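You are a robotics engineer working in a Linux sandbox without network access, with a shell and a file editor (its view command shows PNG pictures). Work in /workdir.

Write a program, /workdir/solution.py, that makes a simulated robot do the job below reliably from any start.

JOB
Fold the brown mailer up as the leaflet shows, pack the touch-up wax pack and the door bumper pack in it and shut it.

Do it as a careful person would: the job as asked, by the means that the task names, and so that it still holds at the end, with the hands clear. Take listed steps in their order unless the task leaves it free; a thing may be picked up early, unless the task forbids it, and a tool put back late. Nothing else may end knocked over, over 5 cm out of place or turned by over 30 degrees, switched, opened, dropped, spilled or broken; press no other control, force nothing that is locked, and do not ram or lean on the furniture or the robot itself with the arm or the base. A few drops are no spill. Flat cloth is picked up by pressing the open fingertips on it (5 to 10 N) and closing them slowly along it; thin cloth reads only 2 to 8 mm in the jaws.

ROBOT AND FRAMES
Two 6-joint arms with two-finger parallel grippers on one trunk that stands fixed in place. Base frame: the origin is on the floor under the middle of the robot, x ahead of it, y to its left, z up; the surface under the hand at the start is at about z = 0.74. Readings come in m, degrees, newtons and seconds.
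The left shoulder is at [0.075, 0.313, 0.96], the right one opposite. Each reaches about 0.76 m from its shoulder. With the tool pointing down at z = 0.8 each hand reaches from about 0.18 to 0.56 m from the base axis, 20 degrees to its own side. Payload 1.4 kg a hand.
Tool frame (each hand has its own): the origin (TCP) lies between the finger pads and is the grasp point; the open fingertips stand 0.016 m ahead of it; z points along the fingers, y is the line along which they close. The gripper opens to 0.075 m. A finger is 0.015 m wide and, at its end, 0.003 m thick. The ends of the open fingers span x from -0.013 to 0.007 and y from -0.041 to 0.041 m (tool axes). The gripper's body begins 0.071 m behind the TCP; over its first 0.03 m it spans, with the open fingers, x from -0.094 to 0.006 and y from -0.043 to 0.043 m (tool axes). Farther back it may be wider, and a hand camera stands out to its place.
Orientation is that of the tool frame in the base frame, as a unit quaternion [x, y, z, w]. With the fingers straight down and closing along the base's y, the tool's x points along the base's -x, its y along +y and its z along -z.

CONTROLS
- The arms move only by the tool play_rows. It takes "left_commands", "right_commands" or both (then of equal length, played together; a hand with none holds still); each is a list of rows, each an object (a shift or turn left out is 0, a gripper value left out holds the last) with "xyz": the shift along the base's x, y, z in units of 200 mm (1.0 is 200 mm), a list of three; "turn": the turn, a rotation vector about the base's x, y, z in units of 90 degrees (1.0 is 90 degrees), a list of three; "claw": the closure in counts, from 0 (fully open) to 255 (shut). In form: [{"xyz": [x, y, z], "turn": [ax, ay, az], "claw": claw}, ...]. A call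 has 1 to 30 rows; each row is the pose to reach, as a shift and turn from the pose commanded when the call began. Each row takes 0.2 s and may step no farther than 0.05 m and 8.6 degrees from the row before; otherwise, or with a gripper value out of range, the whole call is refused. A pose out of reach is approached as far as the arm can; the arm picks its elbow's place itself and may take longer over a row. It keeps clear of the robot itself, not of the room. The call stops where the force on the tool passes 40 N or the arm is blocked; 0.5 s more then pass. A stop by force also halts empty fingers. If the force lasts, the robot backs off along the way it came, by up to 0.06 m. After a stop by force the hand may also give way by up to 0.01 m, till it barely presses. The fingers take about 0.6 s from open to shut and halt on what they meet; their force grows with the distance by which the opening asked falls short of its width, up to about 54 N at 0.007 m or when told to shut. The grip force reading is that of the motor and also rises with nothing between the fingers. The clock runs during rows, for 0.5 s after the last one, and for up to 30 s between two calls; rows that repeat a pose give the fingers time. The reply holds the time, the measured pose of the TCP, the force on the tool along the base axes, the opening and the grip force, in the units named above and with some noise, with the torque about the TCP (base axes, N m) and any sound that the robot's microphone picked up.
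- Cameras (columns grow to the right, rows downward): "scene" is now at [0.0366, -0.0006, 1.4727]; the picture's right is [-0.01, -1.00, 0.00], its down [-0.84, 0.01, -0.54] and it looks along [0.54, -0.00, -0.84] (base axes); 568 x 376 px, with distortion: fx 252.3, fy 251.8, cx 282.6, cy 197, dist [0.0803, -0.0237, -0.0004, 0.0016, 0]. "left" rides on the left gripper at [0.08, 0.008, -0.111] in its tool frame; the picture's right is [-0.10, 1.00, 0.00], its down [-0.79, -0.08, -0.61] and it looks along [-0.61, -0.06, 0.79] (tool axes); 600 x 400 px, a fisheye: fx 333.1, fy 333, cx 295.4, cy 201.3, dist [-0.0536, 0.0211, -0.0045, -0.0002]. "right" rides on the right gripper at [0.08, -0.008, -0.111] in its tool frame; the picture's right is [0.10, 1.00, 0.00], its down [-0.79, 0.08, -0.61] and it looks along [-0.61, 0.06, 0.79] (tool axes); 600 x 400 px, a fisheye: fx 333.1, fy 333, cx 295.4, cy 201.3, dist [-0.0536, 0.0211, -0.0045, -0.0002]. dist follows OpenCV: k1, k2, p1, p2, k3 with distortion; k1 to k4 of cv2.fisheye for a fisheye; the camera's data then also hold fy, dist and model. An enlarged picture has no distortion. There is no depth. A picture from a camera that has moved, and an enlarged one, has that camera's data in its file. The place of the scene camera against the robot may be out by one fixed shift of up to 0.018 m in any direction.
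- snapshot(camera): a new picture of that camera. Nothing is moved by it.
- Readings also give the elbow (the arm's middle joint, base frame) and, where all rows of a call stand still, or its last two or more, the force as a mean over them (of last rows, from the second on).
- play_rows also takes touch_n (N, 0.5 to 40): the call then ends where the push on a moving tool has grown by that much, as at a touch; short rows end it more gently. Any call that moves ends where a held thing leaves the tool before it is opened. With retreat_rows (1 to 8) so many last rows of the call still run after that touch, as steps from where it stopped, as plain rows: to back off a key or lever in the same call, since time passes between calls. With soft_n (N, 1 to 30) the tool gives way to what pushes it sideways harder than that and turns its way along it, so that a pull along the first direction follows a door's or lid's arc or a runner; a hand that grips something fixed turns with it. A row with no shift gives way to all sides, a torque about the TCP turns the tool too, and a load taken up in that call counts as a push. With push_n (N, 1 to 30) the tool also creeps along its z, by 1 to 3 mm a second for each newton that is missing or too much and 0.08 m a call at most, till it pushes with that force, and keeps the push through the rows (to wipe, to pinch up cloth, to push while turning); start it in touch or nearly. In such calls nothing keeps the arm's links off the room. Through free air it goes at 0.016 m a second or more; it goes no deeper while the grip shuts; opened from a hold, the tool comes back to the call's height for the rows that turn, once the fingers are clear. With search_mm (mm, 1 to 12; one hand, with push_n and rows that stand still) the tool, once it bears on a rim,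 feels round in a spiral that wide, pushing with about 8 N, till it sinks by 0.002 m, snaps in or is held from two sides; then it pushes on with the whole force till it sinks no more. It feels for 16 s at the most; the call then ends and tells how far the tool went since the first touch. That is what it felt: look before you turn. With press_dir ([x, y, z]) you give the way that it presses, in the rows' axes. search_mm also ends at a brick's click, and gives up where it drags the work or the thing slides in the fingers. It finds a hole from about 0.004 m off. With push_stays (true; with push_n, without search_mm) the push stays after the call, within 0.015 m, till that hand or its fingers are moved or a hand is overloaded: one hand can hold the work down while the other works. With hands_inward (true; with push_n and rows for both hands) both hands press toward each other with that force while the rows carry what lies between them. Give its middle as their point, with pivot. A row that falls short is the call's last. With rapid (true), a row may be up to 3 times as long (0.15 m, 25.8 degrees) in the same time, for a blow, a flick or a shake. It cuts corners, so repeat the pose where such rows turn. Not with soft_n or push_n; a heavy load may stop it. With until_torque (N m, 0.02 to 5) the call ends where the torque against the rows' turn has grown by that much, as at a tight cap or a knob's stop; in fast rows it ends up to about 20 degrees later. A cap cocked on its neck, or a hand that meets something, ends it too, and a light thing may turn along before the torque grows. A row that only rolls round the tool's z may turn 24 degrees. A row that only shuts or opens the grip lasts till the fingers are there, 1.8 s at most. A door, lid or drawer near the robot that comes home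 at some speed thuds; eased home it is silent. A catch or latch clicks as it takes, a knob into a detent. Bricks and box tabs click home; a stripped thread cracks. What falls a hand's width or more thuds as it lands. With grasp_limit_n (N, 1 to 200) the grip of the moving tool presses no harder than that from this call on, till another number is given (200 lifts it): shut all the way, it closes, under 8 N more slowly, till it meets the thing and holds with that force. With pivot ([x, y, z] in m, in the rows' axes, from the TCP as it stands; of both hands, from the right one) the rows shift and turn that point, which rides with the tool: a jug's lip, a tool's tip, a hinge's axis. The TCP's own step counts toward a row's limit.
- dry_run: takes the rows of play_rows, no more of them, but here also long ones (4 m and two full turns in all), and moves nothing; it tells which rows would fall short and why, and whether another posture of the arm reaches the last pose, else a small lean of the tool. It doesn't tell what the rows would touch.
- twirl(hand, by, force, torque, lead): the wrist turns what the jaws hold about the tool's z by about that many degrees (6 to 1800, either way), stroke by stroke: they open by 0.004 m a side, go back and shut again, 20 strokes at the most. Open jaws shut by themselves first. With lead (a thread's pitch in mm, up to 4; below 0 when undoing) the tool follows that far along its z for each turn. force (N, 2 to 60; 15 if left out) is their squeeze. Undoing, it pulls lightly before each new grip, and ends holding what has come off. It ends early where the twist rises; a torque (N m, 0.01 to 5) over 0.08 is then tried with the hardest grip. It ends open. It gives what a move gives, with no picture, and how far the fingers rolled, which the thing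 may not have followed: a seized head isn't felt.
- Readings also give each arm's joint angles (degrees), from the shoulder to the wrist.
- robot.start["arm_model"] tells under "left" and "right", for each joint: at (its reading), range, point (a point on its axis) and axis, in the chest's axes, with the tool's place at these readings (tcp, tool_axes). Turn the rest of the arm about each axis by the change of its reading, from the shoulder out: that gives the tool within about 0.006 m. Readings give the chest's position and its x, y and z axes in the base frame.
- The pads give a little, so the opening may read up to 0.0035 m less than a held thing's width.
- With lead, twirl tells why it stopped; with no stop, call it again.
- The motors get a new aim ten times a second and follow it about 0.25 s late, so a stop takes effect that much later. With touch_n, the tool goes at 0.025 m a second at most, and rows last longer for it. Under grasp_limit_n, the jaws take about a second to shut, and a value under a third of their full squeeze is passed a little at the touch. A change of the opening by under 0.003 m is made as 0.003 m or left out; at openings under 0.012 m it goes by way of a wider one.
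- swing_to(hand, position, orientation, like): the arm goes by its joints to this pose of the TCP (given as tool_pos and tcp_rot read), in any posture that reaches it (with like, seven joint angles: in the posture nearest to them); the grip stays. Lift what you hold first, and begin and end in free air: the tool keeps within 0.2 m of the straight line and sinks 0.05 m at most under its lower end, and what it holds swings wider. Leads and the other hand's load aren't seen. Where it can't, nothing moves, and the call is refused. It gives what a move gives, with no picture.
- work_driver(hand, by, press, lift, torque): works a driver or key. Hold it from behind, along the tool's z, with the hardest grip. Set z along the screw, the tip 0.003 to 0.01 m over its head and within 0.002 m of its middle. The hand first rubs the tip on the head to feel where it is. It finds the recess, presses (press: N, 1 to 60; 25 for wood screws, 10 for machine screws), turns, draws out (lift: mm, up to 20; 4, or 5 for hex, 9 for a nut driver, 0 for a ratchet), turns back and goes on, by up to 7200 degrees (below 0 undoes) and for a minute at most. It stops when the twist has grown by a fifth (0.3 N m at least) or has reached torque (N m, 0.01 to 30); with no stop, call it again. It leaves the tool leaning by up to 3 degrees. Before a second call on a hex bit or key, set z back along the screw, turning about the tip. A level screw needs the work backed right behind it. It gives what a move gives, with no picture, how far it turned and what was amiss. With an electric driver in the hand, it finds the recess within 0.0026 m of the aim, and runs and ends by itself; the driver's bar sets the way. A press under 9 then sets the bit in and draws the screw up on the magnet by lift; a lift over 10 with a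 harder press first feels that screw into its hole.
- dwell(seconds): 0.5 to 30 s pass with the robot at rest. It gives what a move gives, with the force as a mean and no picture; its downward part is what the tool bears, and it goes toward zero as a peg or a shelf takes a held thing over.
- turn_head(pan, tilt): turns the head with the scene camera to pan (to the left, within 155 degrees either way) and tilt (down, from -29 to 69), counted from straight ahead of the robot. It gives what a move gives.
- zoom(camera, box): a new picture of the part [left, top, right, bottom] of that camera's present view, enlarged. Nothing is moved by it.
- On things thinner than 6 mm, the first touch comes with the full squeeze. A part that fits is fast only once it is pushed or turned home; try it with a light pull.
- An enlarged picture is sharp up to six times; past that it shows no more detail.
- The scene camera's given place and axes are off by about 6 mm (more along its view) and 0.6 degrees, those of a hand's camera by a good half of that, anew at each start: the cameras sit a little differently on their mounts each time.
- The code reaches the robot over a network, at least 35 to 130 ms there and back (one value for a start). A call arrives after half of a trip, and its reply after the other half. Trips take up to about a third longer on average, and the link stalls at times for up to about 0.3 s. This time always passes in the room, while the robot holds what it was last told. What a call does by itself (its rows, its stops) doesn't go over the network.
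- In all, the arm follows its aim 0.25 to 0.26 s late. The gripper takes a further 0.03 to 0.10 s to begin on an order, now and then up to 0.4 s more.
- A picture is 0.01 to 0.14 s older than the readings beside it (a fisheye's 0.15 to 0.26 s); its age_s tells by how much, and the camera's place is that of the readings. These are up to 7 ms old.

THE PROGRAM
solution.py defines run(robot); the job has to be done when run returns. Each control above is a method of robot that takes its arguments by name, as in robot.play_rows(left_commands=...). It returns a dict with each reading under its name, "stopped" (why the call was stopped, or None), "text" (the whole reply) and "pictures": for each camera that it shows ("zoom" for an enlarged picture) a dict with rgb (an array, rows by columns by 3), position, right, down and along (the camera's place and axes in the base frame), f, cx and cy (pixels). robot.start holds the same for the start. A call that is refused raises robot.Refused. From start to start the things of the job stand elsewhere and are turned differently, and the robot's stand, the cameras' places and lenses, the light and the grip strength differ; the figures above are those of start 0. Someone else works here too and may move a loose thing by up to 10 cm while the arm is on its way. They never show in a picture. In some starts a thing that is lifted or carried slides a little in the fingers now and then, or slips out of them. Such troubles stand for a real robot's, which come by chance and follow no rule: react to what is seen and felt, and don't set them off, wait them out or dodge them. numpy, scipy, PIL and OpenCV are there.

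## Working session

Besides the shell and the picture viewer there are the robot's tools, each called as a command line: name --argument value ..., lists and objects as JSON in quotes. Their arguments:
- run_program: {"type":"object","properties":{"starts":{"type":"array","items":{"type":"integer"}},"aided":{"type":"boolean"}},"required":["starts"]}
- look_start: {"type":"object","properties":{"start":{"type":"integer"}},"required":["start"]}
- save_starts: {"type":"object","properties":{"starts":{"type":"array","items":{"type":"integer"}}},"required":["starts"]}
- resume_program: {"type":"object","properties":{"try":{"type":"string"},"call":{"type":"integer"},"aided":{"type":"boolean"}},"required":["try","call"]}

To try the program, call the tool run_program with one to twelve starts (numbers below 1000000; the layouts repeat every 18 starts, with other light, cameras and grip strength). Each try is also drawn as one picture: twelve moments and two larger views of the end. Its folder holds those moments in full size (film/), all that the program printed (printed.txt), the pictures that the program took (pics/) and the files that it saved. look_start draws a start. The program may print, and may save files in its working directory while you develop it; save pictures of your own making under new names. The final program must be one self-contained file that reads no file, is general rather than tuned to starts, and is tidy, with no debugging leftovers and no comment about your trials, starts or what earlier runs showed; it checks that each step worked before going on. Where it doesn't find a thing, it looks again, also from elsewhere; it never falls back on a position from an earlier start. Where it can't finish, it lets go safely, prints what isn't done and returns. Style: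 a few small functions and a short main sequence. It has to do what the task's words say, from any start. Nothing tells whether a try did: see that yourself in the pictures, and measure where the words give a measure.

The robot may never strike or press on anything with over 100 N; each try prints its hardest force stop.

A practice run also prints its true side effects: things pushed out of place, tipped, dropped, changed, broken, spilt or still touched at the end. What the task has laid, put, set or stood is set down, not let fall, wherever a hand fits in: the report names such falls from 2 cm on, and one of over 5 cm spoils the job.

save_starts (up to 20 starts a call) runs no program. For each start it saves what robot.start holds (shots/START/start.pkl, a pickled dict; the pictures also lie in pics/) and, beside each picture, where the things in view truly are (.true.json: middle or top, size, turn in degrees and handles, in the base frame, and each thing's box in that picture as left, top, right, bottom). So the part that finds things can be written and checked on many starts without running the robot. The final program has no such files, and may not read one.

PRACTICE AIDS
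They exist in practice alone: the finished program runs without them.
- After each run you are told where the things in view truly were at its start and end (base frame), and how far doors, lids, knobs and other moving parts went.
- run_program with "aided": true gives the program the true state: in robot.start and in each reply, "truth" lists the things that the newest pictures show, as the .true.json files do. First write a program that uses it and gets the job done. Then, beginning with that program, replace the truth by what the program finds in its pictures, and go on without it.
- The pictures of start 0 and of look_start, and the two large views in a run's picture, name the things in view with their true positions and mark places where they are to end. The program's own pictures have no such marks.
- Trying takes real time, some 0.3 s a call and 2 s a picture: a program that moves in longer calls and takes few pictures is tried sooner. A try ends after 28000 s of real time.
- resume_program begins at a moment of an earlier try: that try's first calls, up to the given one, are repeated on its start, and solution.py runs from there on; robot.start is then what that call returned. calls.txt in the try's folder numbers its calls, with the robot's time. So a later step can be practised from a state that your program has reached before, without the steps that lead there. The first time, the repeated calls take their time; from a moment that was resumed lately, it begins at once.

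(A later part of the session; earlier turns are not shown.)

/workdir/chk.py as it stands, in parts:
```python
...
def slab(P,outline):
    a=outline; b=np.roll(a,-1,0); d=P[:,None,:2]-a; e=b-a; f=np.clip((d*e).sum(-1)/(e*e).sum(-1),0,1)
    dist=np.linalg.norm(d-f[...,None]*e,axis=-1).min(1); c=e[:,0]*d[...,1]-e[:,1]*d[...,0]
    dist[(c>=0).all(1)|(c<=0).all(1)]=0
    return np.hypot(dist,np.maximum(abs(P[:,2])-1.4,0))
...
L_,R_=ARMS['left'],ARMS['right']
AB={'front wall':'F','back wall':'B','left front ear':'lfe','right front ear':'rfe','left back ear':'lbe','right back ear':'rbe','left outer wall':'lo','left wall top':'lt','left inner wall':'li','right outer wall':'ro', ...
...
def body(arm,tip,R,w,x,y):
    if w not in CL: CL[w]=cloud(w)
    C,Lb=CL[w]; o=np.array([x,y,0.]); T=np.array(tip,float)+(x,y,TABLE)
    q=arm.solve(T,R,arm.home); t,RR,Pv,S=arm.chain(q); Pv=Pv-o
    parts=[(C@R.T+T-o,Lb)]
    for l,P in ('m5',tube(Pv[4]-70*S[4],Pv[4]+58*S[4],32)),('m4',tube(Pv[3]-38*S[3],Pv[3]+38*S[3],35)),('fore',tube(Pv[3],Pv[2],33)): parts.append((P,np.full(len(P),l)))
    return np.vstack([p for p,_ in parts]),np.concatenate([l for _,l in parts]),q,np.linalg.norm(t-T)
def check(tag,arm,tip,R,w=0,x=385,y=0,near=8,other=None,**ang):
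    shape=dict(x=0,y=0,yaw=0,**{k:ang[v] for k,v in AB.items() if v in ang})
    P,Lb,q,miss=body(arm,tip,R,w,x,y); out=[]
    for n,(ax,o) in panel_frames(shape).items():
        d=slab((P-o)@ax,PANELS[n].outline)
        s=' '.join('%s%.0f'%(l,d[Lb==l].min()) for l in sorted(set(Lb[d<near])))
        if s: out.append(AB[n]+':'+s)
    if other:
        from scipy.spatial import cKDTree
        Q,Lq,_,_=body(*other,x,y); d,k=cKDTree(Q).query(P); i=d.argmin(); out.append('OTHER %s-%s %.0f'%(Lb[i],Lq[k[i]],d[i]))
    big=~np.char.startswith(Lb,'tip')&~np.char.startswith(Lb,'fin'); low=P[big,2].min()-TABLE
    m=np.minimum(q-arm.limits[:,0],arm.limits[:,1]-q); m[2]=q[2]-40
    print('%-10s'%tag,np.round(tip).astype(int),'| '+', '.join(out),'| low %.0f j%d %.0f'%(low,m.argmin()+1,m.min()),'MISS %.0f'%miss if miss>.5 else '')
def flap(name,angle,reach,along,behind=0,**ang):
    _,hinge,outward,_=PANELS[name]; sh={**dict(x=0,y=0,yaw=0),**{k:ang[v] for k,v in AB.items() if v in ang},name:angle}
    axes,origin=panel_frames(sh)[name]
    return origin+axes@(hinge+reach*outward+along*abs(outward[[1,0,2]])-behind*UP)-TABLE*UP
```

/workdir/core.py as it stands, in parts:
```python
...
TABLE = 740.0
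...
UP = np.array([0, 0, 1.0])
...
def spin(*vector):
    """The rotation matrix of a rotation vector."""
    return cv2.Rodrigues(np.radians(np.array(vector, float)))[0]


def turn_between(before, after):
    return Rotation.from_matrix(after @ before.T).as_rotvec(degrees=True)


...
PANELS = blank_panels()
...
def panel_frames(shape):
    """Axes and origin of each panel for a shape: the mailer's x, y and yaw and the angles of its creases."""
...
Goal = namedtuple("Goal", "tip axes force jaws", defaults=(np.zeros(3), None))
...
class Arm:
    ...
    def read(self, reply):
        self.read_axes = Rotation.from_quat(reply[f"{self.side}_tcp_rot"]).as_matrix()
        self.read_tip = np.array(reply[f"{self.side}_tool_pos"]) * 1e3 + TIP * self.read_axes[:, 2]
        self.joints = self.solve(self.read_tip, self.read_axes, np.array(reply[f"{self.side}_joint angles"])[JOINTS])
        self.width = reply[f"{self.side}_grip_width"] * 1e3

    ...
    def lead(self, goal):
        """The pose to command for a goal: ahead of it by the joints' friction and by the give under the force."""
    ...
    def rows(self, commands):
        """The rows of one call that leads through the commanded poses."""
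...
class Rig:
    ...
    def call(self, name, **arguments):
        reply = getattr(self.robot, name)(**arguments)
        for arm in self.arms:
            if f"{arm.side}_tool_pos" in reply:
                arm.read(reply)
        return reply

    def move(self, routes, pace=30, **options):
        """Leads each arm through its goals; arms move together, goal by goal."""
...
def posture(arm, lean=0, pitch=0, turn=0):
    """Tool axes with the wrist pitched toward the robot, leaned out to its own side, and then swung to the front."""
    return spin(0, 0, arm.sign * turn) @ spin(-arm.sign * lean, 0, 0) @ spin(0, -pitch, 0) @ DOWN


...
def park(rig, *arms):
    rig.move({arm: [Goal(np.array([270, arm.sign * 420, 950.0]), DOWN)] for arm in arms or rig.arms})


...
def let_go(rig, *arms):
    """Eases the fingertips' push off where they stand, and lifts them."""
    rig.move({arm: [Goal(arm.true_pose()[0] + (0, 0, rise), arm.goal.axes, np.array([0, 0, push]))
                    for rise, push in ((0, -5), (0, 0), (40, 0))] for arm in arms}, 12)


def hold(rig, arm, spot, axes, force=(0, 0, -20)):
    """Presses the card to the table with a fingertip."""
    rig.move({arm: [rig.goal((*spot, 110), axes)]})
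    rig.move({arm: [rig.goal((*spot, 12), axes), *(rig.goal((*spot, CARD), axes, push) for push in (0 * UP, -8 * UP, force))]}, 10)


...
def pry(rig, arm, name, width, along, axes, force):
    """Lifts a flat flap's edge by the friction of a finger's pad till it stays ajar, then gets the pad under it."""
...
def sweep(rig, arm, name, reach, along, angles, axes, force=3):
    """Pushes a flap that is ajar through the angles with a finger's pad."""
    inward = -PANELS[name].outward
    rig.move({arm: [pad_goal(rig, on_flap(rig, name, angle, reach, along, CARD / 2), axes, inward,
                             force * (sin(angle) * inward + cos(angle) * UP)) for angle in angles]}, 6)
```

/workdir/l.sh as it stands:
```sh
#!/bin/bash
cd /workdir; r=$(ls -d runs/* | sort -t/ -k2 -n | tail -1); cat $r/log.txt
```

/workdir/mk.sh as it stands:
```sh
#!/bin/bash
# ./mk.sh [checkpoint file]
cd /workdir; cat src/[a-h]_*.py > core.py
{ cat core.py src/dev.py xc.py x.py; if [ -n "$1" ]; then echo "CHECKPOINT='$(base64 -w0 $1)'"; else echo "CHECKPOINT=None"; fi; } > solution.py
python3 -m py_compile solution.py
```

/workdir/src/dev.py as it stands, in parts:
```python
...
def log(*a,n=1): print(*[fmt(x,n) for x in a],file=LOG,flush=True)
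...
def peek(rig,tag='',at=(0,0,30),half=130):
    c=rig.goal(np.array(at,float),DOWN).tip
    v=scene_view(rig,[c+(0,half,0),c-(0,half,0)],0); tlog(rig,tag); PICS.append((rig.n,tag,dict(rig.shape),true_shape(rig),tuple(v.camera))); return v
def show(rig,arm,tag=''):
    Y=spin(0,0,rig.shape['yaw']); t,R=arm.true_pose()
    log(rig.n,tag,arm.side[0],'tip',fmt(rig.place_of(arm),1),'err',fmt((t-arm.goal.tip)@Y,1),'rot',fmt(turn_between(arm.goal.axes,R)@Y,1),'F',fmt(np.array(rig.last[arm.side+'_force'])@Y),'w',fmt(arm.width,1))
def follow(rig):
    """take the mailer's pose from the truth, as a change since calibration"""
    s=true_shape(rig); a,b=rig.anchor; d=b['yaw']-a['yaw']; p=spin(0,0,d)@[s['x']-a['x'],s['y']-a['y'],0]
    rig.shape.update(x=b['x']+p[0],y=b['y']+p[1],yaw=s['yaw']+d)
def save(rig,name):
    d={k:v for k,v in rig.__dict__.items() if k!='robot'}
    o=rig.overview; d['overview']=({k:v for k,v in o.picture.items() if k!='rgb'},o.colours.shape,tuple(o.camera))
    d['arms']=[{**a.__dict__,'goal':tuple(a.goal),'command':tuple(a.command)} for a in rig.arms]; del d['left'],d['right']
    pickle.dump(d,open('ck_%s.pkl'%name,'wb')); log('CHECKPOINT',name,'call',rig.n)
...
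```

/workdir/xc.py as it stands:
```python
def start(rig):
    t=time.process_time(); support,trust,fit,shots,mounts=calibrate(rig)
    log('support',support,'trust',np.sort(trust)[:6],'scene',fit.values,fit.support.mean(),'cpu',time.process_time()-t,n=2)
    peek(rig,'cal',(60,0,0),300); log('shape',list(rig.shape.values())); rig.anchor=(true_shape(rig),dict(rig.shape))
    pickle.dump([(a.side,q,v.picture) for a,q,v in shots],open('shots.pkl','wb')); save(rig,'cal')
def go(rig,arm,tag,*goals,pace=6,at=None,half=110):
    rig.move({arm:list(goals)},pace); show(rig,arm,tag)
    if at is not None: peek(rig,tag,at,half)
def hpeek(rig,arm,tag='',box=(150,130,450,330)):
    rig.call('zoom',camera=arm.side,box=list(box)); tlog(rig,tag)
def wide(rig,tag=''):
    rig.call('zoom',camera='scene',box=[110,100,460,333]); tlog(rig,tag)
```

resume_program --try "029_start11" --call 134 --aided true

```text
start 11: the program ran to its end; ended at 234 s after 3 calls; force stops 0; side effects: care box is still touched; picture: runs/031_start11/film.png
truly, at the start (base frame, m): brown mailer middle [0.404, -0.057, 0.741], turned -54.0 degrees; touch-up wax pack middle [0.473, 0.249, 0.749], turned 162.0 degrees; brown mailer inside top [0.407, -0.055, 0.743], turned -54.0 degrees; door bumper pack middle [0.513, -0.408, 0.749], turned 157.0 degrees; black bar pull middle [0.531, 0.65, 0.825], turned -95.0 degrees; cabinet hinge carton middle [0.37, 0.73, 0.832], turned 180.0 degrees; brown mailer right front ear middle [0.402, -0.201, 0.741], turned to -0.0 degrees (shut 90.0, open 0.0); brown mailer left lid wing middle [0.482, 0.131, 0.741], turned to 0.0 degrees (shut 90.0, open 0.0); brown mailer left inner wall middle [0.289, 0.099, 0.741], turned to 0.0 degrees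 (shut 90.0, open 0.0)
truly, at the end (base frame, m): brown mailer middle [0.38, 0.009, 0.741], turned -92.0 degrees; touch-up wax pack middle [0.473, 0.249, 0.749], turned 162.0 degrees; brown mailer inside top [0.384, 0.009, 0.743], turned -92.0 degrees; door bumper pack middle [0.513, -0.408, 0.749], turned 157.0 degrees; brown mailer left outer wall middle [0.384, 0.134, 0.742], turned to 0.0 degrees (shut 90.0, open 0.0); brown mailer left front ear middle [0.297, 0.127, 0.742], turned to 1.4 degrees (shut 90.0, open 0.0); brown mailer left wall top middle [0.385, 0.168, 0.742], turned to 0.4 degrees (shut 90.0, open 0.0); brown mailer left back ear middle [0.446, 0.121, 0.771], turned to -1.1 degrees (shut 90.0, open 0.0); brown mailer front wall middle [0.292, 0.012, 0.742], turned to 0.0 degrees (shut 90.0, open 0.0); brown mailer back wall middle [0.442, 0.007, 0.773], turned to 80.3 degrees (shut 90.0, open 0.0); brown mailer left inner wall middle [0.386, 0.203, 0.742], turned to 0.0 degrees (shut 90.0, open 0.0); brown mailer left lid wing middle [0.459, 0.111, 0.858], turned to 0.1 degrees (shut 90.0, open 0.0); brown mailer lid middle [0.455, 0.006, 0.858], turned to 1.2 degrees (shut 90.0, open 0.0); brown mailer right front ear middle [0.289, -0.103, 0.742], turned to 0.0 degrees (shut 90.0, open 0.0); brown mailer right outer wall middle [0.375, -0.116, 0.742], turned to 0.0 degrees (shut 90.0, open 0.0); brown mailer right back ear middle [0.438, -0.108, 0.771], turned to -1.1 degrees (shut 90.0, open 0.0)
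truly, parts that move: brown mailer right front ear turns from 90 (shut) to 0 (open) degrees: -0 at the start, -0 to -0 on the way, 0 at the end; brown mailer left lid wing turns from 90 (shut) to 0 (open) degrees: 0 at the start, 0 to 0.1 on the way, 0.1 at the end; brown mailer left inner wall turns from 90 (shut) to 0 (open) degrees: 0 at the start, 0 to 0 on the way, 0 at the end; brown mailer right inner wall turns from 90 (shut) to 0 (open) degrees: 0.1 at the start, 0.1 to 0.1 on the way, 0.1 at the end; brown mailer right wall top turns from 90 (shut) to 0 (open) degrees: -0 at the start, -0 to -0 on the way, -0 at the end; brown mailer left wall top turns from 90 (shut) to 0 (open) degrees: 0.4 at the start, 0.4 to 0.4 on the way, 0.4 at the end; brown mailer right lid wing turns from 90 (shut) to 0 (open) degrees: 46.7 at the start, 46.7 to 46.7 on the way, 46.7 at the end; brown mailer left front ear turns from 90 (shut) to 0 (open) degrees: 1.4 at the start, 1.4 to 1.4 on the way, 1.4 at the end
```

```bash
cd /workdir; ./l.sh | cut -c1-220; python3 tools.py last 4 360 -9:-1
```

```text
135  TRUE 378 11 -2  lfe=1 rw=47
366.8 -1.0 -4.1 83 0 47
137 play_rows None ["left hand out of reach, approached as far as the arm can: row 16 (row 16: the arm would meet the robot's body; short by 0.022 m and 4.0 degrees)"]
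 experiment(rig)
         ~~~~~~~~~~^^^^^
  File "solution.py", line 813, in experiment
    hold(rig,L,(-15,62),posture(L,38,22,0),(-3,0,-20)); show(rig,L,'hold')
    ~~~~^^^^^^^^^^^^^^^^^^^^^^^^^^^^^^^^^^^^^^^^^^^^^^
  File "solution.py", line 696, in hold
    rig.move({arm: [rig.goal((*spot, 12), axes), *(rig.goal((*spot, CARD), axes, push) for push in (0 * UP, -8 * UP, force))]}, 10)
    ~~~~~~~~^^^^^^^^^^^^^^^^^^^^^^^^^^^^^^^^^^^^^^^^^^^^^^^^^^^^^^^^^^^^^^^^^^^^^^^^^^^^^^^^^^^^^^^^^^^^^^^^^^^^^^^^^^^^^^^^^^^^^^^
  File "solution.py", line 452, in move
    raise Trouble(f"a move was cut short ({reply['stopped'] or 'out of reach'})")
<run_path>.Trouble: a move was cut short (out of reach)

runs/031_start11 1
```

View /workdir/tmp/a.png

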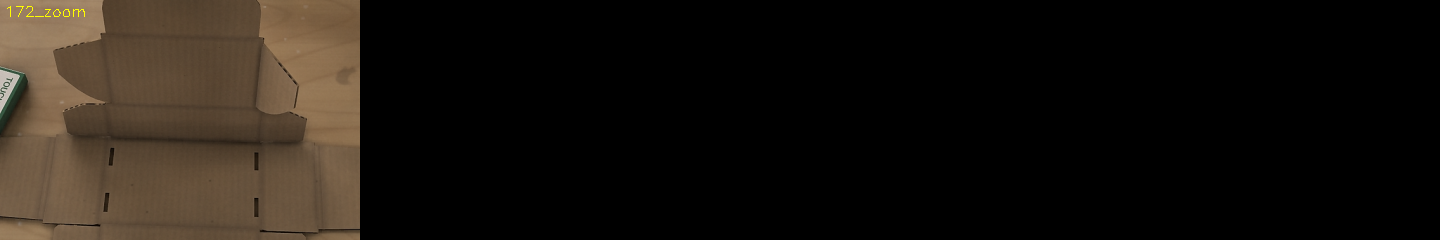

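```bash
cd /workdir; cat > x.py <<'E'
def dry(rig,arm,tip,ax):
    c=arm.command; g=Goal(np.array(tip,float),ax); rows=arm.rows([Goal(np.array([400,tip[1],tip[2]+30.]),ax),g]); arm.command=c
    r=rig.robot.dry_run(**{arm.side+'_commands':rows}); rig.n+=1; t=r['text']
    return 'body' if 'body' in t else 'joint' if 'at its end' in t else 'other' if 'short' in t else 'ok'
def experiment(rig):
    L,R=rig.arms
    for p in (38,22,0),(0,0,0),(45,0,0),(0,45,0),(-20,25,-90):
      for y in 60,160:
        out=[]
        for h in -90,-60,-30,0,40,100:
            lo,hi=150,420
            for _ in range(5):
                m=(lo+hi)/2
                if dry(rig,L,(m,y,740+h),posture(L,*p))=='ok': hi=m
                else: lo=m
            out.append(int(hi))
        log(p,y,out)
E
./mk.sh runs/029_start11/ck_back.pkl
```

```text
(no output)
```

resume_program --try "029_start11" --call 134

```text
start 11: the program ran to its end; ended at 257 s after 300 calls; force stops 0; side effects: none; picture: runs/032_start11/film.png
truly, at the start (base frame, m): brown mailer middle [0.404, -0.057, 0.741], turned -54.0 degrees; touch-up wax pack middle [0.473, 0.249, 0.749], turned 162.0 degrees; brown mailer inside top [0.407, -0.055, 0.743], turned -54.0 degrees; door bumper pack middle [0.513, -0.408, 0.749], turned 157.0 degrees; black bar pull middle [0.531, 0.65, 0.825], turned -95.0 degrees; cabinet hinge carton middle [0.37, 0.73, 0.832], turned 180.0 degrees; brown mailer right front ear middle [0.402, -0.201, 0.741], turned to -0.0 degrees (shut 90.0, open 0.0); brown mailer left lid wing middle [0.482, 0.131, 0.741], turned to 0.0 degrees (shut 90.0, open 0.0); brown mailer left inner wall middle [0.289, 0.099, 0.741], turned to 0.0 degrees (shut 90.0,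 open 0.0)
truly, at the end (base frame, m): brown mailer middle [0.378, 0.011, 0.742], turned -92.0 degrees; touch-up wax pack middle [0.473, 0.249, 0.749], turned 162.0 degrees; brown mailer inside top [0.382, 0.011, 0.743], turned -92.0 degrees; door bumper pack middle [0.513, -0.408, 0.749], turned 157.0 degrees; brown mailer right inner wall middle [0.372, -0.183, 0.742], turned to 0.1 degrees (shut 90.0, open 0.0); brown mailer left inner wall middle [0.384, 0.205, 0.742], turned to 0.0 degrees (shut 90.0, open 0.0); cabinet hinge carton middle [0.37, 0.73, 0.832], turned 180.0 degrees; brown mailer right wall top middle [0.373, -0.149, 0.742], turned to -0.0 degrees (shut 90.0, open 0.0); brown mailer left wall top middle [0.383, 0.171, 0.742], turned to 0.4 degrees (shut 90.0, open 0.0); brown mailer right lid wing middle [0.432, -0.089, 0.861], turned to 46.7 degrees (shut 90.0, open 0.0); black bar pull middle [0.531, 0.65, 0.825], turned -95.0 degrees; brown mailer left front ear middle [0.295, 0.129, 0.742], turned to 1.4 degrees (shut 90.0, open 0.0); brown mailer right outer wall middle [0.374, -0.114, 0.742], turned to 0.0 degrees (shut 90.0, open 0.0); brown mailer right front ear middle [0.287, -0.101, 0.742], turned to 0.0 degrees (shut 90.0, open 0.0); brown mailer left lid wing middle [0.455, 0.114, 0.858], turned to 0.1 degrees (shut 90.0, open 0.0); brown mailer left outer wall middle [0.382, 0.136, 0.742], turned to -0.0 degrees (shut 90.0, open 0.0)
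truly, parts that move: brown mailer right front ear turns from 90 (shut) to 0 (open) degrees: -0 at the start, -0 to -0 on the way, 0 at the end; brown mailer left lid wing turns from 90 (shut) to 0 (open) degrees: 0 at the start, 0 to 0.1 on the way, 0.1 at the end; brown mailer left inner wall turns from 90 (shut) to 0 (open) degrees: 0 at the start, 0 to 0 on the way, 0 at the end; brown mailer right inner wall turns from 90 (shut) to 0 (open) degrees: 0.1 at the start, 0.1 to 0.1 on the way, 0.1 at the end; brown mailer right wall top turns from 90 (shut) to 0 (open) degrees: -0 at the start, -0 to -0 on the way, -0 at the end; brown mailer left wall top turns from 90 (shut) to 0 (open) degrees: 0.4 at the start, 0.4 to 0.4 on the way, 0.4 at the end; brown mailer right lid wing turns from 90 (shut) to 0 (open) degrees: 46.7 at the start, 46.7 to 46.7 on the way, 46.7 at the end; brown mailer left front ear turns from 90 (shut) to 0 (open) degrees: 1.4 at the start, 1.4 to 1.4 on the way, 1.4 at the end
```

```bash
cd /workdir; ./l.sh | cut -c1-220; cat > d3.py <<'E'
from chk import *
np.set_printoptions(precision=0,suppress=True)
for p,f in ((38,22,0),(-3,0,-20)),((40,0,0),(0,0,-20)),((20,22,0),(-3,0,-20)):
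    L_.aim=L_.home; g=Goal(np.array([352,62,743.]),posture(L_,*p),np.array(f)); c=L_.lead(g); print(c.tip-g.tip,turn_between(g.axes,c.axes),c.tip+c.axes@(95,0,-131),g.tip+g.axes@(95,0,-131))
E
python3 d3.py
```

```text
38 22 0 60 276 268 301 310 310 183
38 22 0 160 276 268 301 310 310 225
0 0 0 60 259 268 268 175 175 175
0 0 0 160 259 268 268 175 175 175
45 0 0 60 200 234 268 268 259 175
45 0 0 160 175 234 268 268 259 209
0 45 0 60 327 301 293 318 335 192
0 45 0 160 344 318 293 327 335 192
-20 25 -90 60 293 259 251 251 234 175
-20 25 -90 160 293 259 251 251 234 183
[-103.   64.  -65.] [16. 20. -1.] [146. 153. 800.] [215. 115. 811.]
[-29.  47. -58.] [15.  3. -0.] [233. 163. 809.] [257. 146. 843.]
[-101.   68.  -51.] [15. 19. -2.] [149. 136. 817.] [215.  91. 824.]
```

```bash
cd /workdir; python3 - <<'E'
s=open('chk.py').read()
s=s.replace("near=8,other=None,**ang):","near=8,other=None,f=(0,0,0),**ang):")
s=s.replace("    big=~","""    arm.aim=q; arm.drift=np.zeros(6); g=Goal(np.array(tip,float)+(x,y,TABLE),R,np.array(f,float)); c=arm.lead(g); cam=c.tip+c.axes@(95,0,-131)
    if cam[0]<200 and 760<cam[2]<890: out.append('STAND cam x%.0f z%.0f'%(cam[0],cam[2]))
    if np.linalg.norm(c.tip-g.tip)>100: out.append('LEAD %.0f %.0f'%(np.linalg.norm(c.tip-g.tip),np.linalg.norm(turn_between(R,c.axes))))
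    big=~""")
open('chk.py','w').write(s)
E
cat > d3.py <<'E'
from chk import *
pr=(R_,(-105,-42,3),posture(R_,-10,25,-90),40)
for tip,p in ((-30,60,3),(35,8,0)),((-35,55,3),(25,5,0)),((-25,60,3),(35,12,0)),((-10,60,3),(-15,30,-90)),((-20,60,3),(-10,30,-90)),((-20,55,3),(25,5,-40)),((-25,55,3),(30,10,-20)):
  check(str(p),L_,tip,posture(L_,*p),B=84,near=20,other=pr,f=(-3,0,-20),x=375)
  check(' up',L_,(*tip[:2],70),posture(L_,*p),B=84,near=15,other=pr,x=375)
for x in 375,290:
  check('side',L_,(-15,135,3),posture(L_,38,0,0),B=140,near=15,f=(0,0,-20),x=x)
  check('side',L_,(-15,135,3),posture(L_,38,-8,0),B=140,near=15,f=(0,0,-16),x=x)
  check('push',R_,flap('back wall',140,105,-60,3),posture(R_,30,0,0),B=140,near=5,f=(-1,0,-1),x=x)
E
python3 d3.py
```

```text
(35, 8, 0) [-30  60   3] | floor:fin5 tip0, F:fin20 tip19, B:fin18, L:fin13 rail15, lbe:fin10 rail19, lw:fin11 m510 rail13, OTHER rail-fin- 71, STAND cam x194 z825 | low 48 j5 60 
 up        [-30  60  70] | OTHER fin-fin- 71 | low 115 j5 60 
(25, 5, 0) [-35  55   3] | floor:fin7 tip0, F:fin16 tip15, B:fin14, L:fin12 m51 rail14, T:m51, lbe:fin11 rail19, lw:fin12 m52 rail13, OTHER rail-fin- 52 | low 63 j5 69 
 up        [-35  55  70] | T:m515, OTHER rail-m5 56 | low 130 j4 66 
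(35, 12, 0) [-25  60   3] | floor:fin5 tip0, L:fin16 rail18, lbe:fin12, lw:fin13 m519 rail16, OTHER rail-fin- 70, STAND cam x185 z821, LEAD 100 19 | low 47 j5 63 
 up        [-25  60  70] | OTHER fin-fin- 72 | low 114 j5 63 
(-15, 30, -90) [-10  60   3] | floor:fin4 tip0, OTHER rail-fin- 10, LEAD 125 24 | low 51 j6 64 
 up        [-10  60  70] | OTHER rail-m5 19 | low 118 j6 64 
(-10, 30, -90) [-20  60   3] | floor:fin5 tip0, OTHER rail-fin- 12, LEAD 114 22 | low 53 j6 65 
 up        [-20  60  70] | OTHER rail-m5 16 | low 120 j6 65 
(25, 5, -40) [-20  55   3] | floor:fin7 tip0, B:fin0 rail4, L:fin0 m50 rail0 wrist0, T:m49 m50 wrist12, lbe:rail6, lw:fin14 m50 rail0 wrist0, OTHER rail-fin- 70 | low 63 j4 49 
 up        [-20  55  70] | L:fin0 rail0 wrist0, T:m50 rail1 wrist0, lw:rail0 wrist3, OTHER rail-m5 72 | low 130 j4 38 
(30, 10, -20) [-25  55   3] | floor:fin6 tip0, B:fin0 rail16, L:fin0 m51 rail0, T:m50, lbe:fin1 rail7, lw:fin0 m50 rail0 wrist9, OTHER rail-fin- 67 | low 55 j5 60 
 up        [-25  55  70] | L:fin1 rail4, T:rail10, lw:fin0 rail0, OTHER fin-fin- 72 | low 122 j5 60 
side       [-15 135   3] | lbe:fin8, lo:fin6 tip0, lt:fin13 tip14 | low 45 j5 51 
side       [-15 135   3] | lbe:fin3, lo:fin4 tip0, lt:fin12 tip14 | low 34 j5 49 
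push       [-22 -60  71] | L:fin3 tip0 | low 125 j5 61 
side       [-15 135   3] | lbe:fin8, lo:fin6 tip0, lt:fin13 tip14, STAND cam x177 z825 | low 45 j5 51 
side       [-15 135   3] | lbe:fin3, lo:fin4 tip0, lt:fin12 tip14 | low 34 j5 49 
push       [-22 -60  71] | L:fin3 tip0 | low 125 j5 63 
```

```bash
cd /workdir; cat > x.py <<'E'
def experiment(rig):
    L,R=rig.arms; at=(-30,0,30); G=rig.goal; F='front wall'
    wide(rig); follow(rig); rig.shape.update({'back wall':83,'right lid wing':47}); log(list(rig.shape.values()))
    hold(rig,L,(-28,60),posture(L,40,7,0),(-2,0,-19)); show(rig,L,'hold')
    ax=posture(R,-10,25,-90)
    pry(rig,R,F,62.4,-38,ax,6); peek(rig,'pried',at,200)
    let_go(rig,L); hold(rig,L,(10,140),posture(L,40,0,0)); peek(rig,'rehold',at,200)
    for aa,lean in ((5,20,35),-10),((50,70,90),-15),((110,125),-22),((135,146),-25):
        ax=posture(R,lean,25,-90); sweep(rig,R,F,52,-38,aa,ax,2); show(rig,R); peek(rig,'a%d'%aa[-1],at,200)
    rig.call('dwell',seconds=8); peek(rig,'dwell',at,200)
    sweep(rig,R,F,52,-38,(125,105,85,78),posture(R,-15,25,-90),0)
    g=R.goal; rig.move({R:[Goal(g.tip+60*UP,g.axes)]})
    let_go(rig,L); park(rig); peek(rig,'rest',at,200); wide(rig); save(rig,'front')
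E
./mk.sh runs/029_start11/ck_back.pkl
```

```text
(no output)
```

resume_program --try "029_start11" --call 134 --aided true

```text
start 11: the program ran to its end; ended at 290 s after 29 calls; force stops 0; side effects: none; picture: runs/033_start11/film.png
truly, at the start (base frame, m): brown mailer middle [0.404, -0.057, 0.741], turned -54.0 degrees; touch-up wax pack middle [0.473, 0.249, 0.749], turned 162.0 degrees; brown mailer inside top [0.407, -0.055, 0.743], turned -54.0 degrees; door bumper pack middle [0.513, -0.408, 0.749], turned 157.0 degrees; black bar pull middle [0.531, 0.65, 0.825], turned -95.0 degrees; cabinet hinge carton middle [0.37, 0.73, 0.832], turned 180.0 degrees; brown mailer right front ear middle [0.402, -0.201, 0.741], turned to -0.0 degrees (shut 90.0, open 0.0); brown mailer left lid wing middle [0.482, 0.131, 0.741], turned to 0.0 degrees (shut 90.0, open 0.0); brown mailer left inner wall middle [0.289, 0.099, 0.741], turned to 0.0 degrees (shut 90.0, open 0.0)
truly, at the end (base frame, m): brown mailer middle [0.379, 0.01, 0.741], turned -91.0 degrees; touch-up wax pack middle [0.473, 0.249, 0.749], turned 162.0 degrees; brown mailer inside top [0.383, 0.01, 0.743], turned -91.0 degrees; door bumper pack middle [0.513, -0.408, 0.749], turned 157.0 degrees; brown mailer right inner wall middle [0.375, -0.184, 0.742], turned to 0.0 degrees (shut 90.0, open 0.0); brown mailer left inner wall middle [0.383, 0.204, 0.742], turned to 0.0 degrees (shut 90.0, open 0.0); cabinet hinge carton middle [0.37, 0.73, 0.832], turned 180.0 degrees; brown mailer right wall top middle [0.376, -0.15, 0.742], turned to -0.0 degrees (shut 90.0, open 0.0); brown mailer left wall top middle [0.382, 0.17, 0.742], turned to 0.4 degrees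 (shut 90.0, open 0.0); black bar pull middle [0.531, 0.65, 0.825], turned -95.0 degrees; brown mailer right lid wing middle [0.437, -0.089, 0.861], turned to 46.6 degrees (shut 90.0, open 0.0); brown mailer left front ear middle [0.295, 0.127, 0.743], turned to 1.3 degrees (shut 90.0, open 0.0); brown mailer right outer wall middle [0.377, -0.115, 0.742], turned to 0.2 degrees (shut 90.0, open 0.0); brown mailer right front ear middle [0.29, -0.103, 0.742], turned to 0.0 degrees (shut 90.0, open 0.0); brown mailer left lid wing middle [0.458, 0.114, 0.858], turned to -0.0 degrees (shut 90.0, open 0.0); brown mailer left outer wall middle [0.381, 0.135, 0.742], turned to 0.0 degrees (shut 90.0, open 0.0)
truly, parts that move: brown mailer right front ear turns from 90 (shut) to 0 (open) degrees: -0 at the start, -0 to -0 on the way, 0 at the end; brown mailer left lid wing turns from 90 (shut) to 0 (open) degrees: 0 at the start, 0 to 0.1 on the way, -0 at the end; brown mailer left inner wall turns from 90 (shut) to 0 (open) degrees: 0 at the start, 0 to 0 on the way, 0 at the end; brown mailer right inner wall turns from 90 (shut) to 0 (open) degrees: 0.1 at the start, 0 to 0.1 on the way, 0 at the end; brown mailer right wall top turns from 90 (shut) to 0 (open) degrees: -0 at the start, -0 to -0 on the way, -0 at the end; brown mailer left wall top turns from 90 (shut) to 0 (open) degrees: 0.4 at the start, 0.4 to 0.4 on the way, 0.4 at the end; brown mailer right lid wing turns from 90 (shut) to 0 (open) degrees: 46.7 at the start, 46.6 to 46.7 on the way, 46.6 at the end; brown mailer left front ear turns from 90 (shut) to 0 (open) degrees: 1.4 at the start, 1.3 to 1.4 on the way, 1.3 at the end
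```

```bash
cd /workdir; ./l.sh | cut -c1-220; python3 tools.py last 4 360 -9:-1
```

```text
135  TRUE 378 11 -2  lfe=1 rw=47
366.8 -1.0 -4.1 83 0 47
137 hold l tip -33.7 62.6 2.4 err -5.7 2.6 -0.4 rot 0.7 0.8 0.3 F 2 2 24 w 0.0
pry front wall miss -5.7 -5.0 5.9
   20 43.8 17.2 40.6
141 pry r tip -60.8 -25.7 50.2 err 38.6 12.3 17.9 rot 2.9 -7.8 -2.3 F -1 0 -2 w 40.1
142 bite r tip -104.5 -42.7 9.4 err -5.2 -4.7 6.0 rot -1.0 1.3 -0.1 F -8 -8 17 w 40.3
143 pried TRUE 379 10 -1  F=1 B=81 lfe=1 lbe=-1 L=1
147 rehold TRUE 378 10 -1  F=1 B=80 lfe=1 lbe=-1 rbe=-1
148  r tip -73.0 -30.4 40.8 err 7.3 7.6 7.3 rot 1.8 -1.2 0.1 F -1 -2 -2 w 40.1
149 a35 TRUE 379 10 -1  B=80 lfe=1 lbe=-1 rbe=-1
150  r tip -26.2 -36.3 63.9 err 12.5 1.7 5.3 rot 0.5 -2.6 -0.6 F -3 -5 0 w 40.1
151 a90 TRUE 379 10 -1  B=80 lfe=1 lbe=-1 rbe=-1 L=1 rw=47
152  r tip -4.1 -40.2 52.3 err 5.3 -2.2 -0.0 rot -0.5 -1.2 -0.6 F -2 -4 2 w 40.1
153 a125 TRUE 379 10 -1  B=80 lfe=1 lbe=-1 rbe=-1 L=1 rw=47
154  r tip 1.2 -43.5 35.2 err -2.6 -5.5 -4.9 rot -1.1 0.4 -0.2 F -2 -2 0 w 40.1
155 a146 TRUE 379 10 -1  B=80 lfe=1 lbe=-1 rbe=-1 L=1 rw=47
157 dwell TRUE 379 10 -1  B=80 lfe=1 lbe=-1 rbe=-1 L=1 rw=47
162 rest TRUE 379 10 -1  lfe=1 rw=47
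163  TRUE 379 10 -1  lfe=1 rw=47
CHECKPOINT front call 163
runs/033_start11 8
```

View /workdir/tmp/a.png

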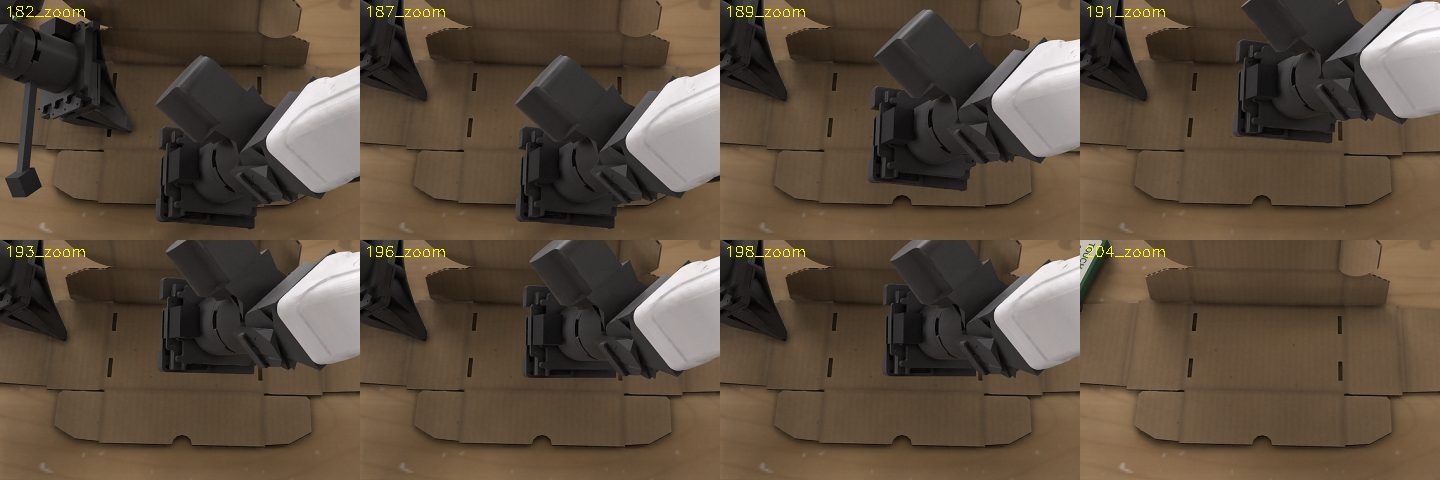

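```bash
cd /workdir
cat > d3.py <<'E'
from chk import *
A=dict(F=82,B=81,rw=25)
print('front ear')
for a,p in (-12,(45,0,0)),(-12,(30,0,15)),(20,(30,0,15)),(60,(40,0,10)),(100,(45,0,0)),(140,(50,0,-10)),(140,(45,0,0)),(140,(35,-5,0)):
    check('%d %s'%(a,p),R_,flap('right front ear',a,38,-90,8,**A),posture(R_,*p),rfe=max(a,0),near=7,**A)
print('back ear')
for a,p in (-12,(45,0,0)),(20,(45,0,0)),(60,(45,0,10)),(100,(50,0,20)),(140,(50,0,25)),(140,(50,10,20)),(140,(45,25,10)),(140,(35,35,0)):
    check('%d %s'%(a,p),R_,flap('right back ear',a,38,90,8,**A),posture(R_,*p),rbe=max(a,0),rfe=83,near=7,**A)
print('pinch')
for x in 290,375:
 for a,k in (0,0),(30,1),(60,1),(60,.5):
    check('%d %s'%(a,k),R_,flap('right lid wing',52,24,172,0,B=a),spin(0,-a,0)@posture(R_,38,15-a*(1-k)),B=a,rw=52,x=x,other=(L_,(0,50,3),posture(L_,0,15,-90),0))
E
python3 d3.py
```

```text
front ear
-12 (45, 0, 0) [ -77 -126   32] | rfe:fin0 tip1 | low 63 j5 44 
-12 (30, 0, 15) [ -77 -126   32] | rfe:fin0 tip2 | low 86 j5 63 
20 (30, 0, 15) [ -56 -129   35] | rfe:fin0 tip0 | low 89 j5 62 
60 (40, 0, 10) [ -33 -116   38] | rfe:fin5 tip3 | low 78 j5 51 
100 (45, 0, 0) [-23 -91  40] | rfe:tip4, rw:fin0 rail0 | low 71 j5 44 
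140 (50, 0, -10) [-31 -66  39] | rfe:tip2, rbe:fin3, rw:fin0 rail0 wrist0 | low 62 j5 38 
140 (45, 0, 0) [-31 -66  39] | rfe:fin6 tip1, rw:fin0 rail0 | low 70 j5 46 
140 (35, -5, 0) [-31 -66  39] | L:fin4 rail4, rfe:fin5 tip1, rw:fin0 rail0 wrist0 | low 78 j5 54 
back ear
-12 (45, 0, 0) [  77 -126   32] | rbe:fin5 tip7 | low 63 j5 43 
20 (45, 0, 0) [  56 -129   35] | rbe:fin1 tip0 | low 66 j5 43 
60 (45, 0, 10) [  33 -116   39] | rbe:fin5 tip1 | low 70 j5 46 
100 (50, 0, 20) [ 23 -91  40] | rbe:tip4 | low 63 j5 47 
140 (50, 0, 25) [ 32 -66  39] | rbe:fin7 tip3, rw:fin0 rail0 | low 62 j5 52 
140 (50, 10, 20) [ 32 -66  39] | rbe:tip4, rw:fin0 rail0 | low 61 j5 58 
140 (45, 25, 10) [ 32 -66  39] | rbe:tip4, rw:fin0 rail0 | low 63 j4 53 
140 (35, 35, 0) [ 32 -66  39] | rbe:tip4, rw:fin0 rail0 | low 64 j4 56 
pinch
0 0        [172 -97  20] | rw:fin0 tip0, OTHER cam-fin 121 | low 59 j5 56 
30 1       [147 -97  75] | rw:fin0 tip0, OTHER rail-m5 96 | low 66 j4 50 
60 1       [ 98 -97 111] | rw:fin0 tip0, OTHER rail-m5 89 | low 35 j4 -10 
60 0.5     [ 98 -97 111] | rw:fin0 tip0, OTHER rail-m5 72 | low 107 j5 67 
0 0        [172 -97  20] | rw:fin0 tip0, OTHER cam-fin 121 | low 59 j3 37 
30 1       [147 -97  75] | rw:fin0 tip0, OTHER rail-m5 100 | low 66 j4 61 
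60 1       [ 98 -97 111] | rw:fin0 tip0, OTHER fin-rail 92 | low 35 j4 6 
60 0.5     [ 98 -97 111] | rw:fin0 tip0, OTHER rail-m5 78 | low 107 j5 63 
```

```bash
cd /workdir; cat >> chk.py <<'E'
def clear(arm,tip,R,w=0,x=385,y=0,skip=(),**ang):
    """smallest clearance (and to what), penetration proxy of skipped panels"""
    shape=dict(x=0,y=0,yaw=0,**{k:ang[v] for k,v in AB.items() if v in ang})
    P,Lb,q,miss=body(arm,tip,R,w,x,y); P=P[::2]; Lb=Lb[::2]; best=(99,'')
    for n,(ax,o) in panel_frames(shape).items():
        if AB[n] in skip: continue
        loc=(P-o)@ax; k=abs(loc[:,2])<best[0]+2
        if k.any():
            d=slab(loc[k],PANELS[n].outline)
            if d.min()<best[0]: best=(d.min(),AB[n]+':'+Lb[k][d.argmin()])
    m=np.minimum(q-arm.limits[:,0],arm.limits[:,1]-q); m[2]=q[2]-40
    if m.min()<best[0]: best=(m.min(),'j%d'%(m.argmin()+1))
    if miss>.5: best=(-99,'miss')
    return best
E
cat > d3.py <<'E'
from chk import *
import itertools
for ear,k,al,more in ('right front ear','rfe',-90,{}),('right back ear','rbe',90,dict(rfe=83)):
    A=dict(F=82,B=81,rw=25,**more); res=[]
    for lean,turn,roll in itertools.product((35,45,55),(-15,0,15,30),(-135,-110,-90,-60,0,30)):
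        R=posture(R_,lean,0,turn)@spin(0,0,roll)
        c=[(*clear(R_,flap(ear,a,40,al,8,**A),R,skip=(k,),**{k:max(a,0)},**A),a) for a in (-12,30,70,105,140)]
        res.append((min(c),lean,turn,roll))
    for r in sorted(res,reverse=True)[:7]: print(k,'%.0f %s a=%d'%r[0],r[1:])
print(np.round(posture(R_,45,0,0)@spin(0,0,-90),2)); print(np.round(posture(R_,0,45,-90),2))
E
time python3 d3.py
```

```text
rfe 23 F:fin a=140 (45, 0, -90)
rfe 23 F:fin a=140 (55, 0, -90)
rfe 21 F:fin a=140 (35, 0, -110)
rfe 21 T:m5 a=140 (35, 0, -90)
rfe 21 F:fin a=140 (45, 0, -110)
rfe 19 F:fin a=140 (55, 0, -110)
rfe 17 F:fin a=140 (35, 15, -90)
rbe 10 rfe:fin a=140 (55, 30, 30)
rbe 5 rw:fin a=-12 (55, 30, -135)
rbe 3 rw:rail a=140 (55, 15, -135)
rbe 1 rw:rail a=140 (45, 30, 30)
rbe 1 rw:fin a=-12 (55, 15, -110)
rbe 1 rw:rail a=140 (55, 30, 0)
rbe 0 rw:rail a=140 (55, 15, 30)
[[-0.   -1.    0.  ]
 [-0.71  0.    0.71]
 [-0.71 -0.   -0.71]]
[[-0.   -1.    0.  ]
 [-0.71  0.    0.71]
 [-0.71  0.   -0.71]]
real	0m7.569s
user	0m6.905s
sys	0m0.382s
```

```bash
cd /workdir; cat > d3.py <<'E'
from chk import *
import itertools
ear,k,al='right back ear','rbe',90
for rw in 25,0:
  A=dict(F=82,B=81,rw=rw)
  for lean,turn,roll in (55,30,30),(50,30,30),(55,35,20),(55,30,-135),(55,15,-135),(55,15,-120),(60,15,-135),(50,10,-100),(55,0,0):
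    R=posture(R_,lean,0,turn)@spin(0,0,roll)
    print(rw,(lean,turn,roll),' | '.join('%.0f %s'%clear(R_,flap(ear,a,40,al,8,**A),R,skip=(k,),**{k:max(a,0)},**A) for a in (-12,30,70,105,140)))
for lean,turn,roll in (55,30,30),(55,30,-135):
  for a in -12,30,140: check('%d'%a,R_,flap(ear,a,40,al,8,**A),posture(R_,lean,0,turn)@spin(0,0,roll),rbe=max(a,0),**A)
E
python3 d3.py
```

```text
25 (55, 30, 30) 31 ri:rail | 25 ri:fin | 24 ri:fin | 19 ri:rail | 14 rw:rail
25 (50, 30, 30) 34 ro:tip | 31 ro:tip | 32 ri:fin | 28 rw:rail | 7 rw:rail
25 (55, 35, 20) 34 ro:tip | 32 ro:tip | 33 ri:fin | 23 rfe:rail | 14 rw:rail
25 (55, 30, -135) 5 rw:fin | 30 rw:fin | 33 ro:tip | 24 rfe:rail | 20 rw:rail
25 (55, 15, -135) 8 rw:fin | 22 j6 | 27 j6 | 25 rw:rail | 3 rw:rail
25 (55, 15, -120) 0 rw:fin | 18 rw:fin | 30 rw:fin | 23 rw:rail | 3 rw:rail
25 (60, 15, -135) 15 rw:fin | 23 j6 | 28 j6 | 31 rw:rail | 9 rw:rail
25 (50, 10, -100) 0 rw:fin | 0 rw:fin | 10 rw:rail | 5 rw:rail | 0 rw:rail
25 (55, 0, 0) 32 ro:tip | 33 j5 | 27 rw:rail | 3 rw:rail | 0 rw:fin
0 (55, 30, 30) 31 ri:rail | 25 ri:fin | 24 ri:fin | 19 ri:rail | 17 ri:rail
0 (50, 30, 30) 34 ro:tip | 31 ro:tip | 32 ri:fin | 29 ri:rail | 21 rw:rail
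0 (55, 35, 20) 34 ro:tip | 32 ro:tip | 33 ri:fin | 23 rfe:rail | 22 rfe:rail
0 (55, 30, -135) 17 rw:fin | 30 ro:tip | 33 ro:tip | 24 rfe:rail | 21 rfe:rail
0 (55, 15, -135) 20 rw:fin | 22 j6 | 27 j6 | 32 j6 | 24 rw:rail
0 (55, 15, -120) 9 rw:fin | 29 ro:tip | 32 ro:tip | 33 floor:tip | 20 rw:rail
0 (60, 15, -135) 22 j6 | 23 j6 | 28 j6 | 33 rfe:rail | 26 rw:rail
0 (50, 10, -100) 0 rw:fin | 16 rw:fin | 25 rw:rail | 25 rw:rail | 11 rw:rail
0 (55, 0, 0) 32 ro:tip | 33 j5 | 21 rw:fin | 0 rw:rail | 0 rw:fin
-12        [  78 -128   32] | rbe:fin0 tip5 | low 13 j6 40 
30         [  49 -129   36] | rbe:fin0 tip0 | low 17 j6 40 
140        [ 30 -65  39] | rbe:tip5 | low 20 j6 29 
-12        [  78 -128   32] | rbe:fin0 tip2 | low 35 j6 42 
30         [  49 -129   36] | rbe:fin0 tip0 | low 39 j6 43 
140        [ 30 -65  39] | rbe:tip5 | low 42 j4 45 
```

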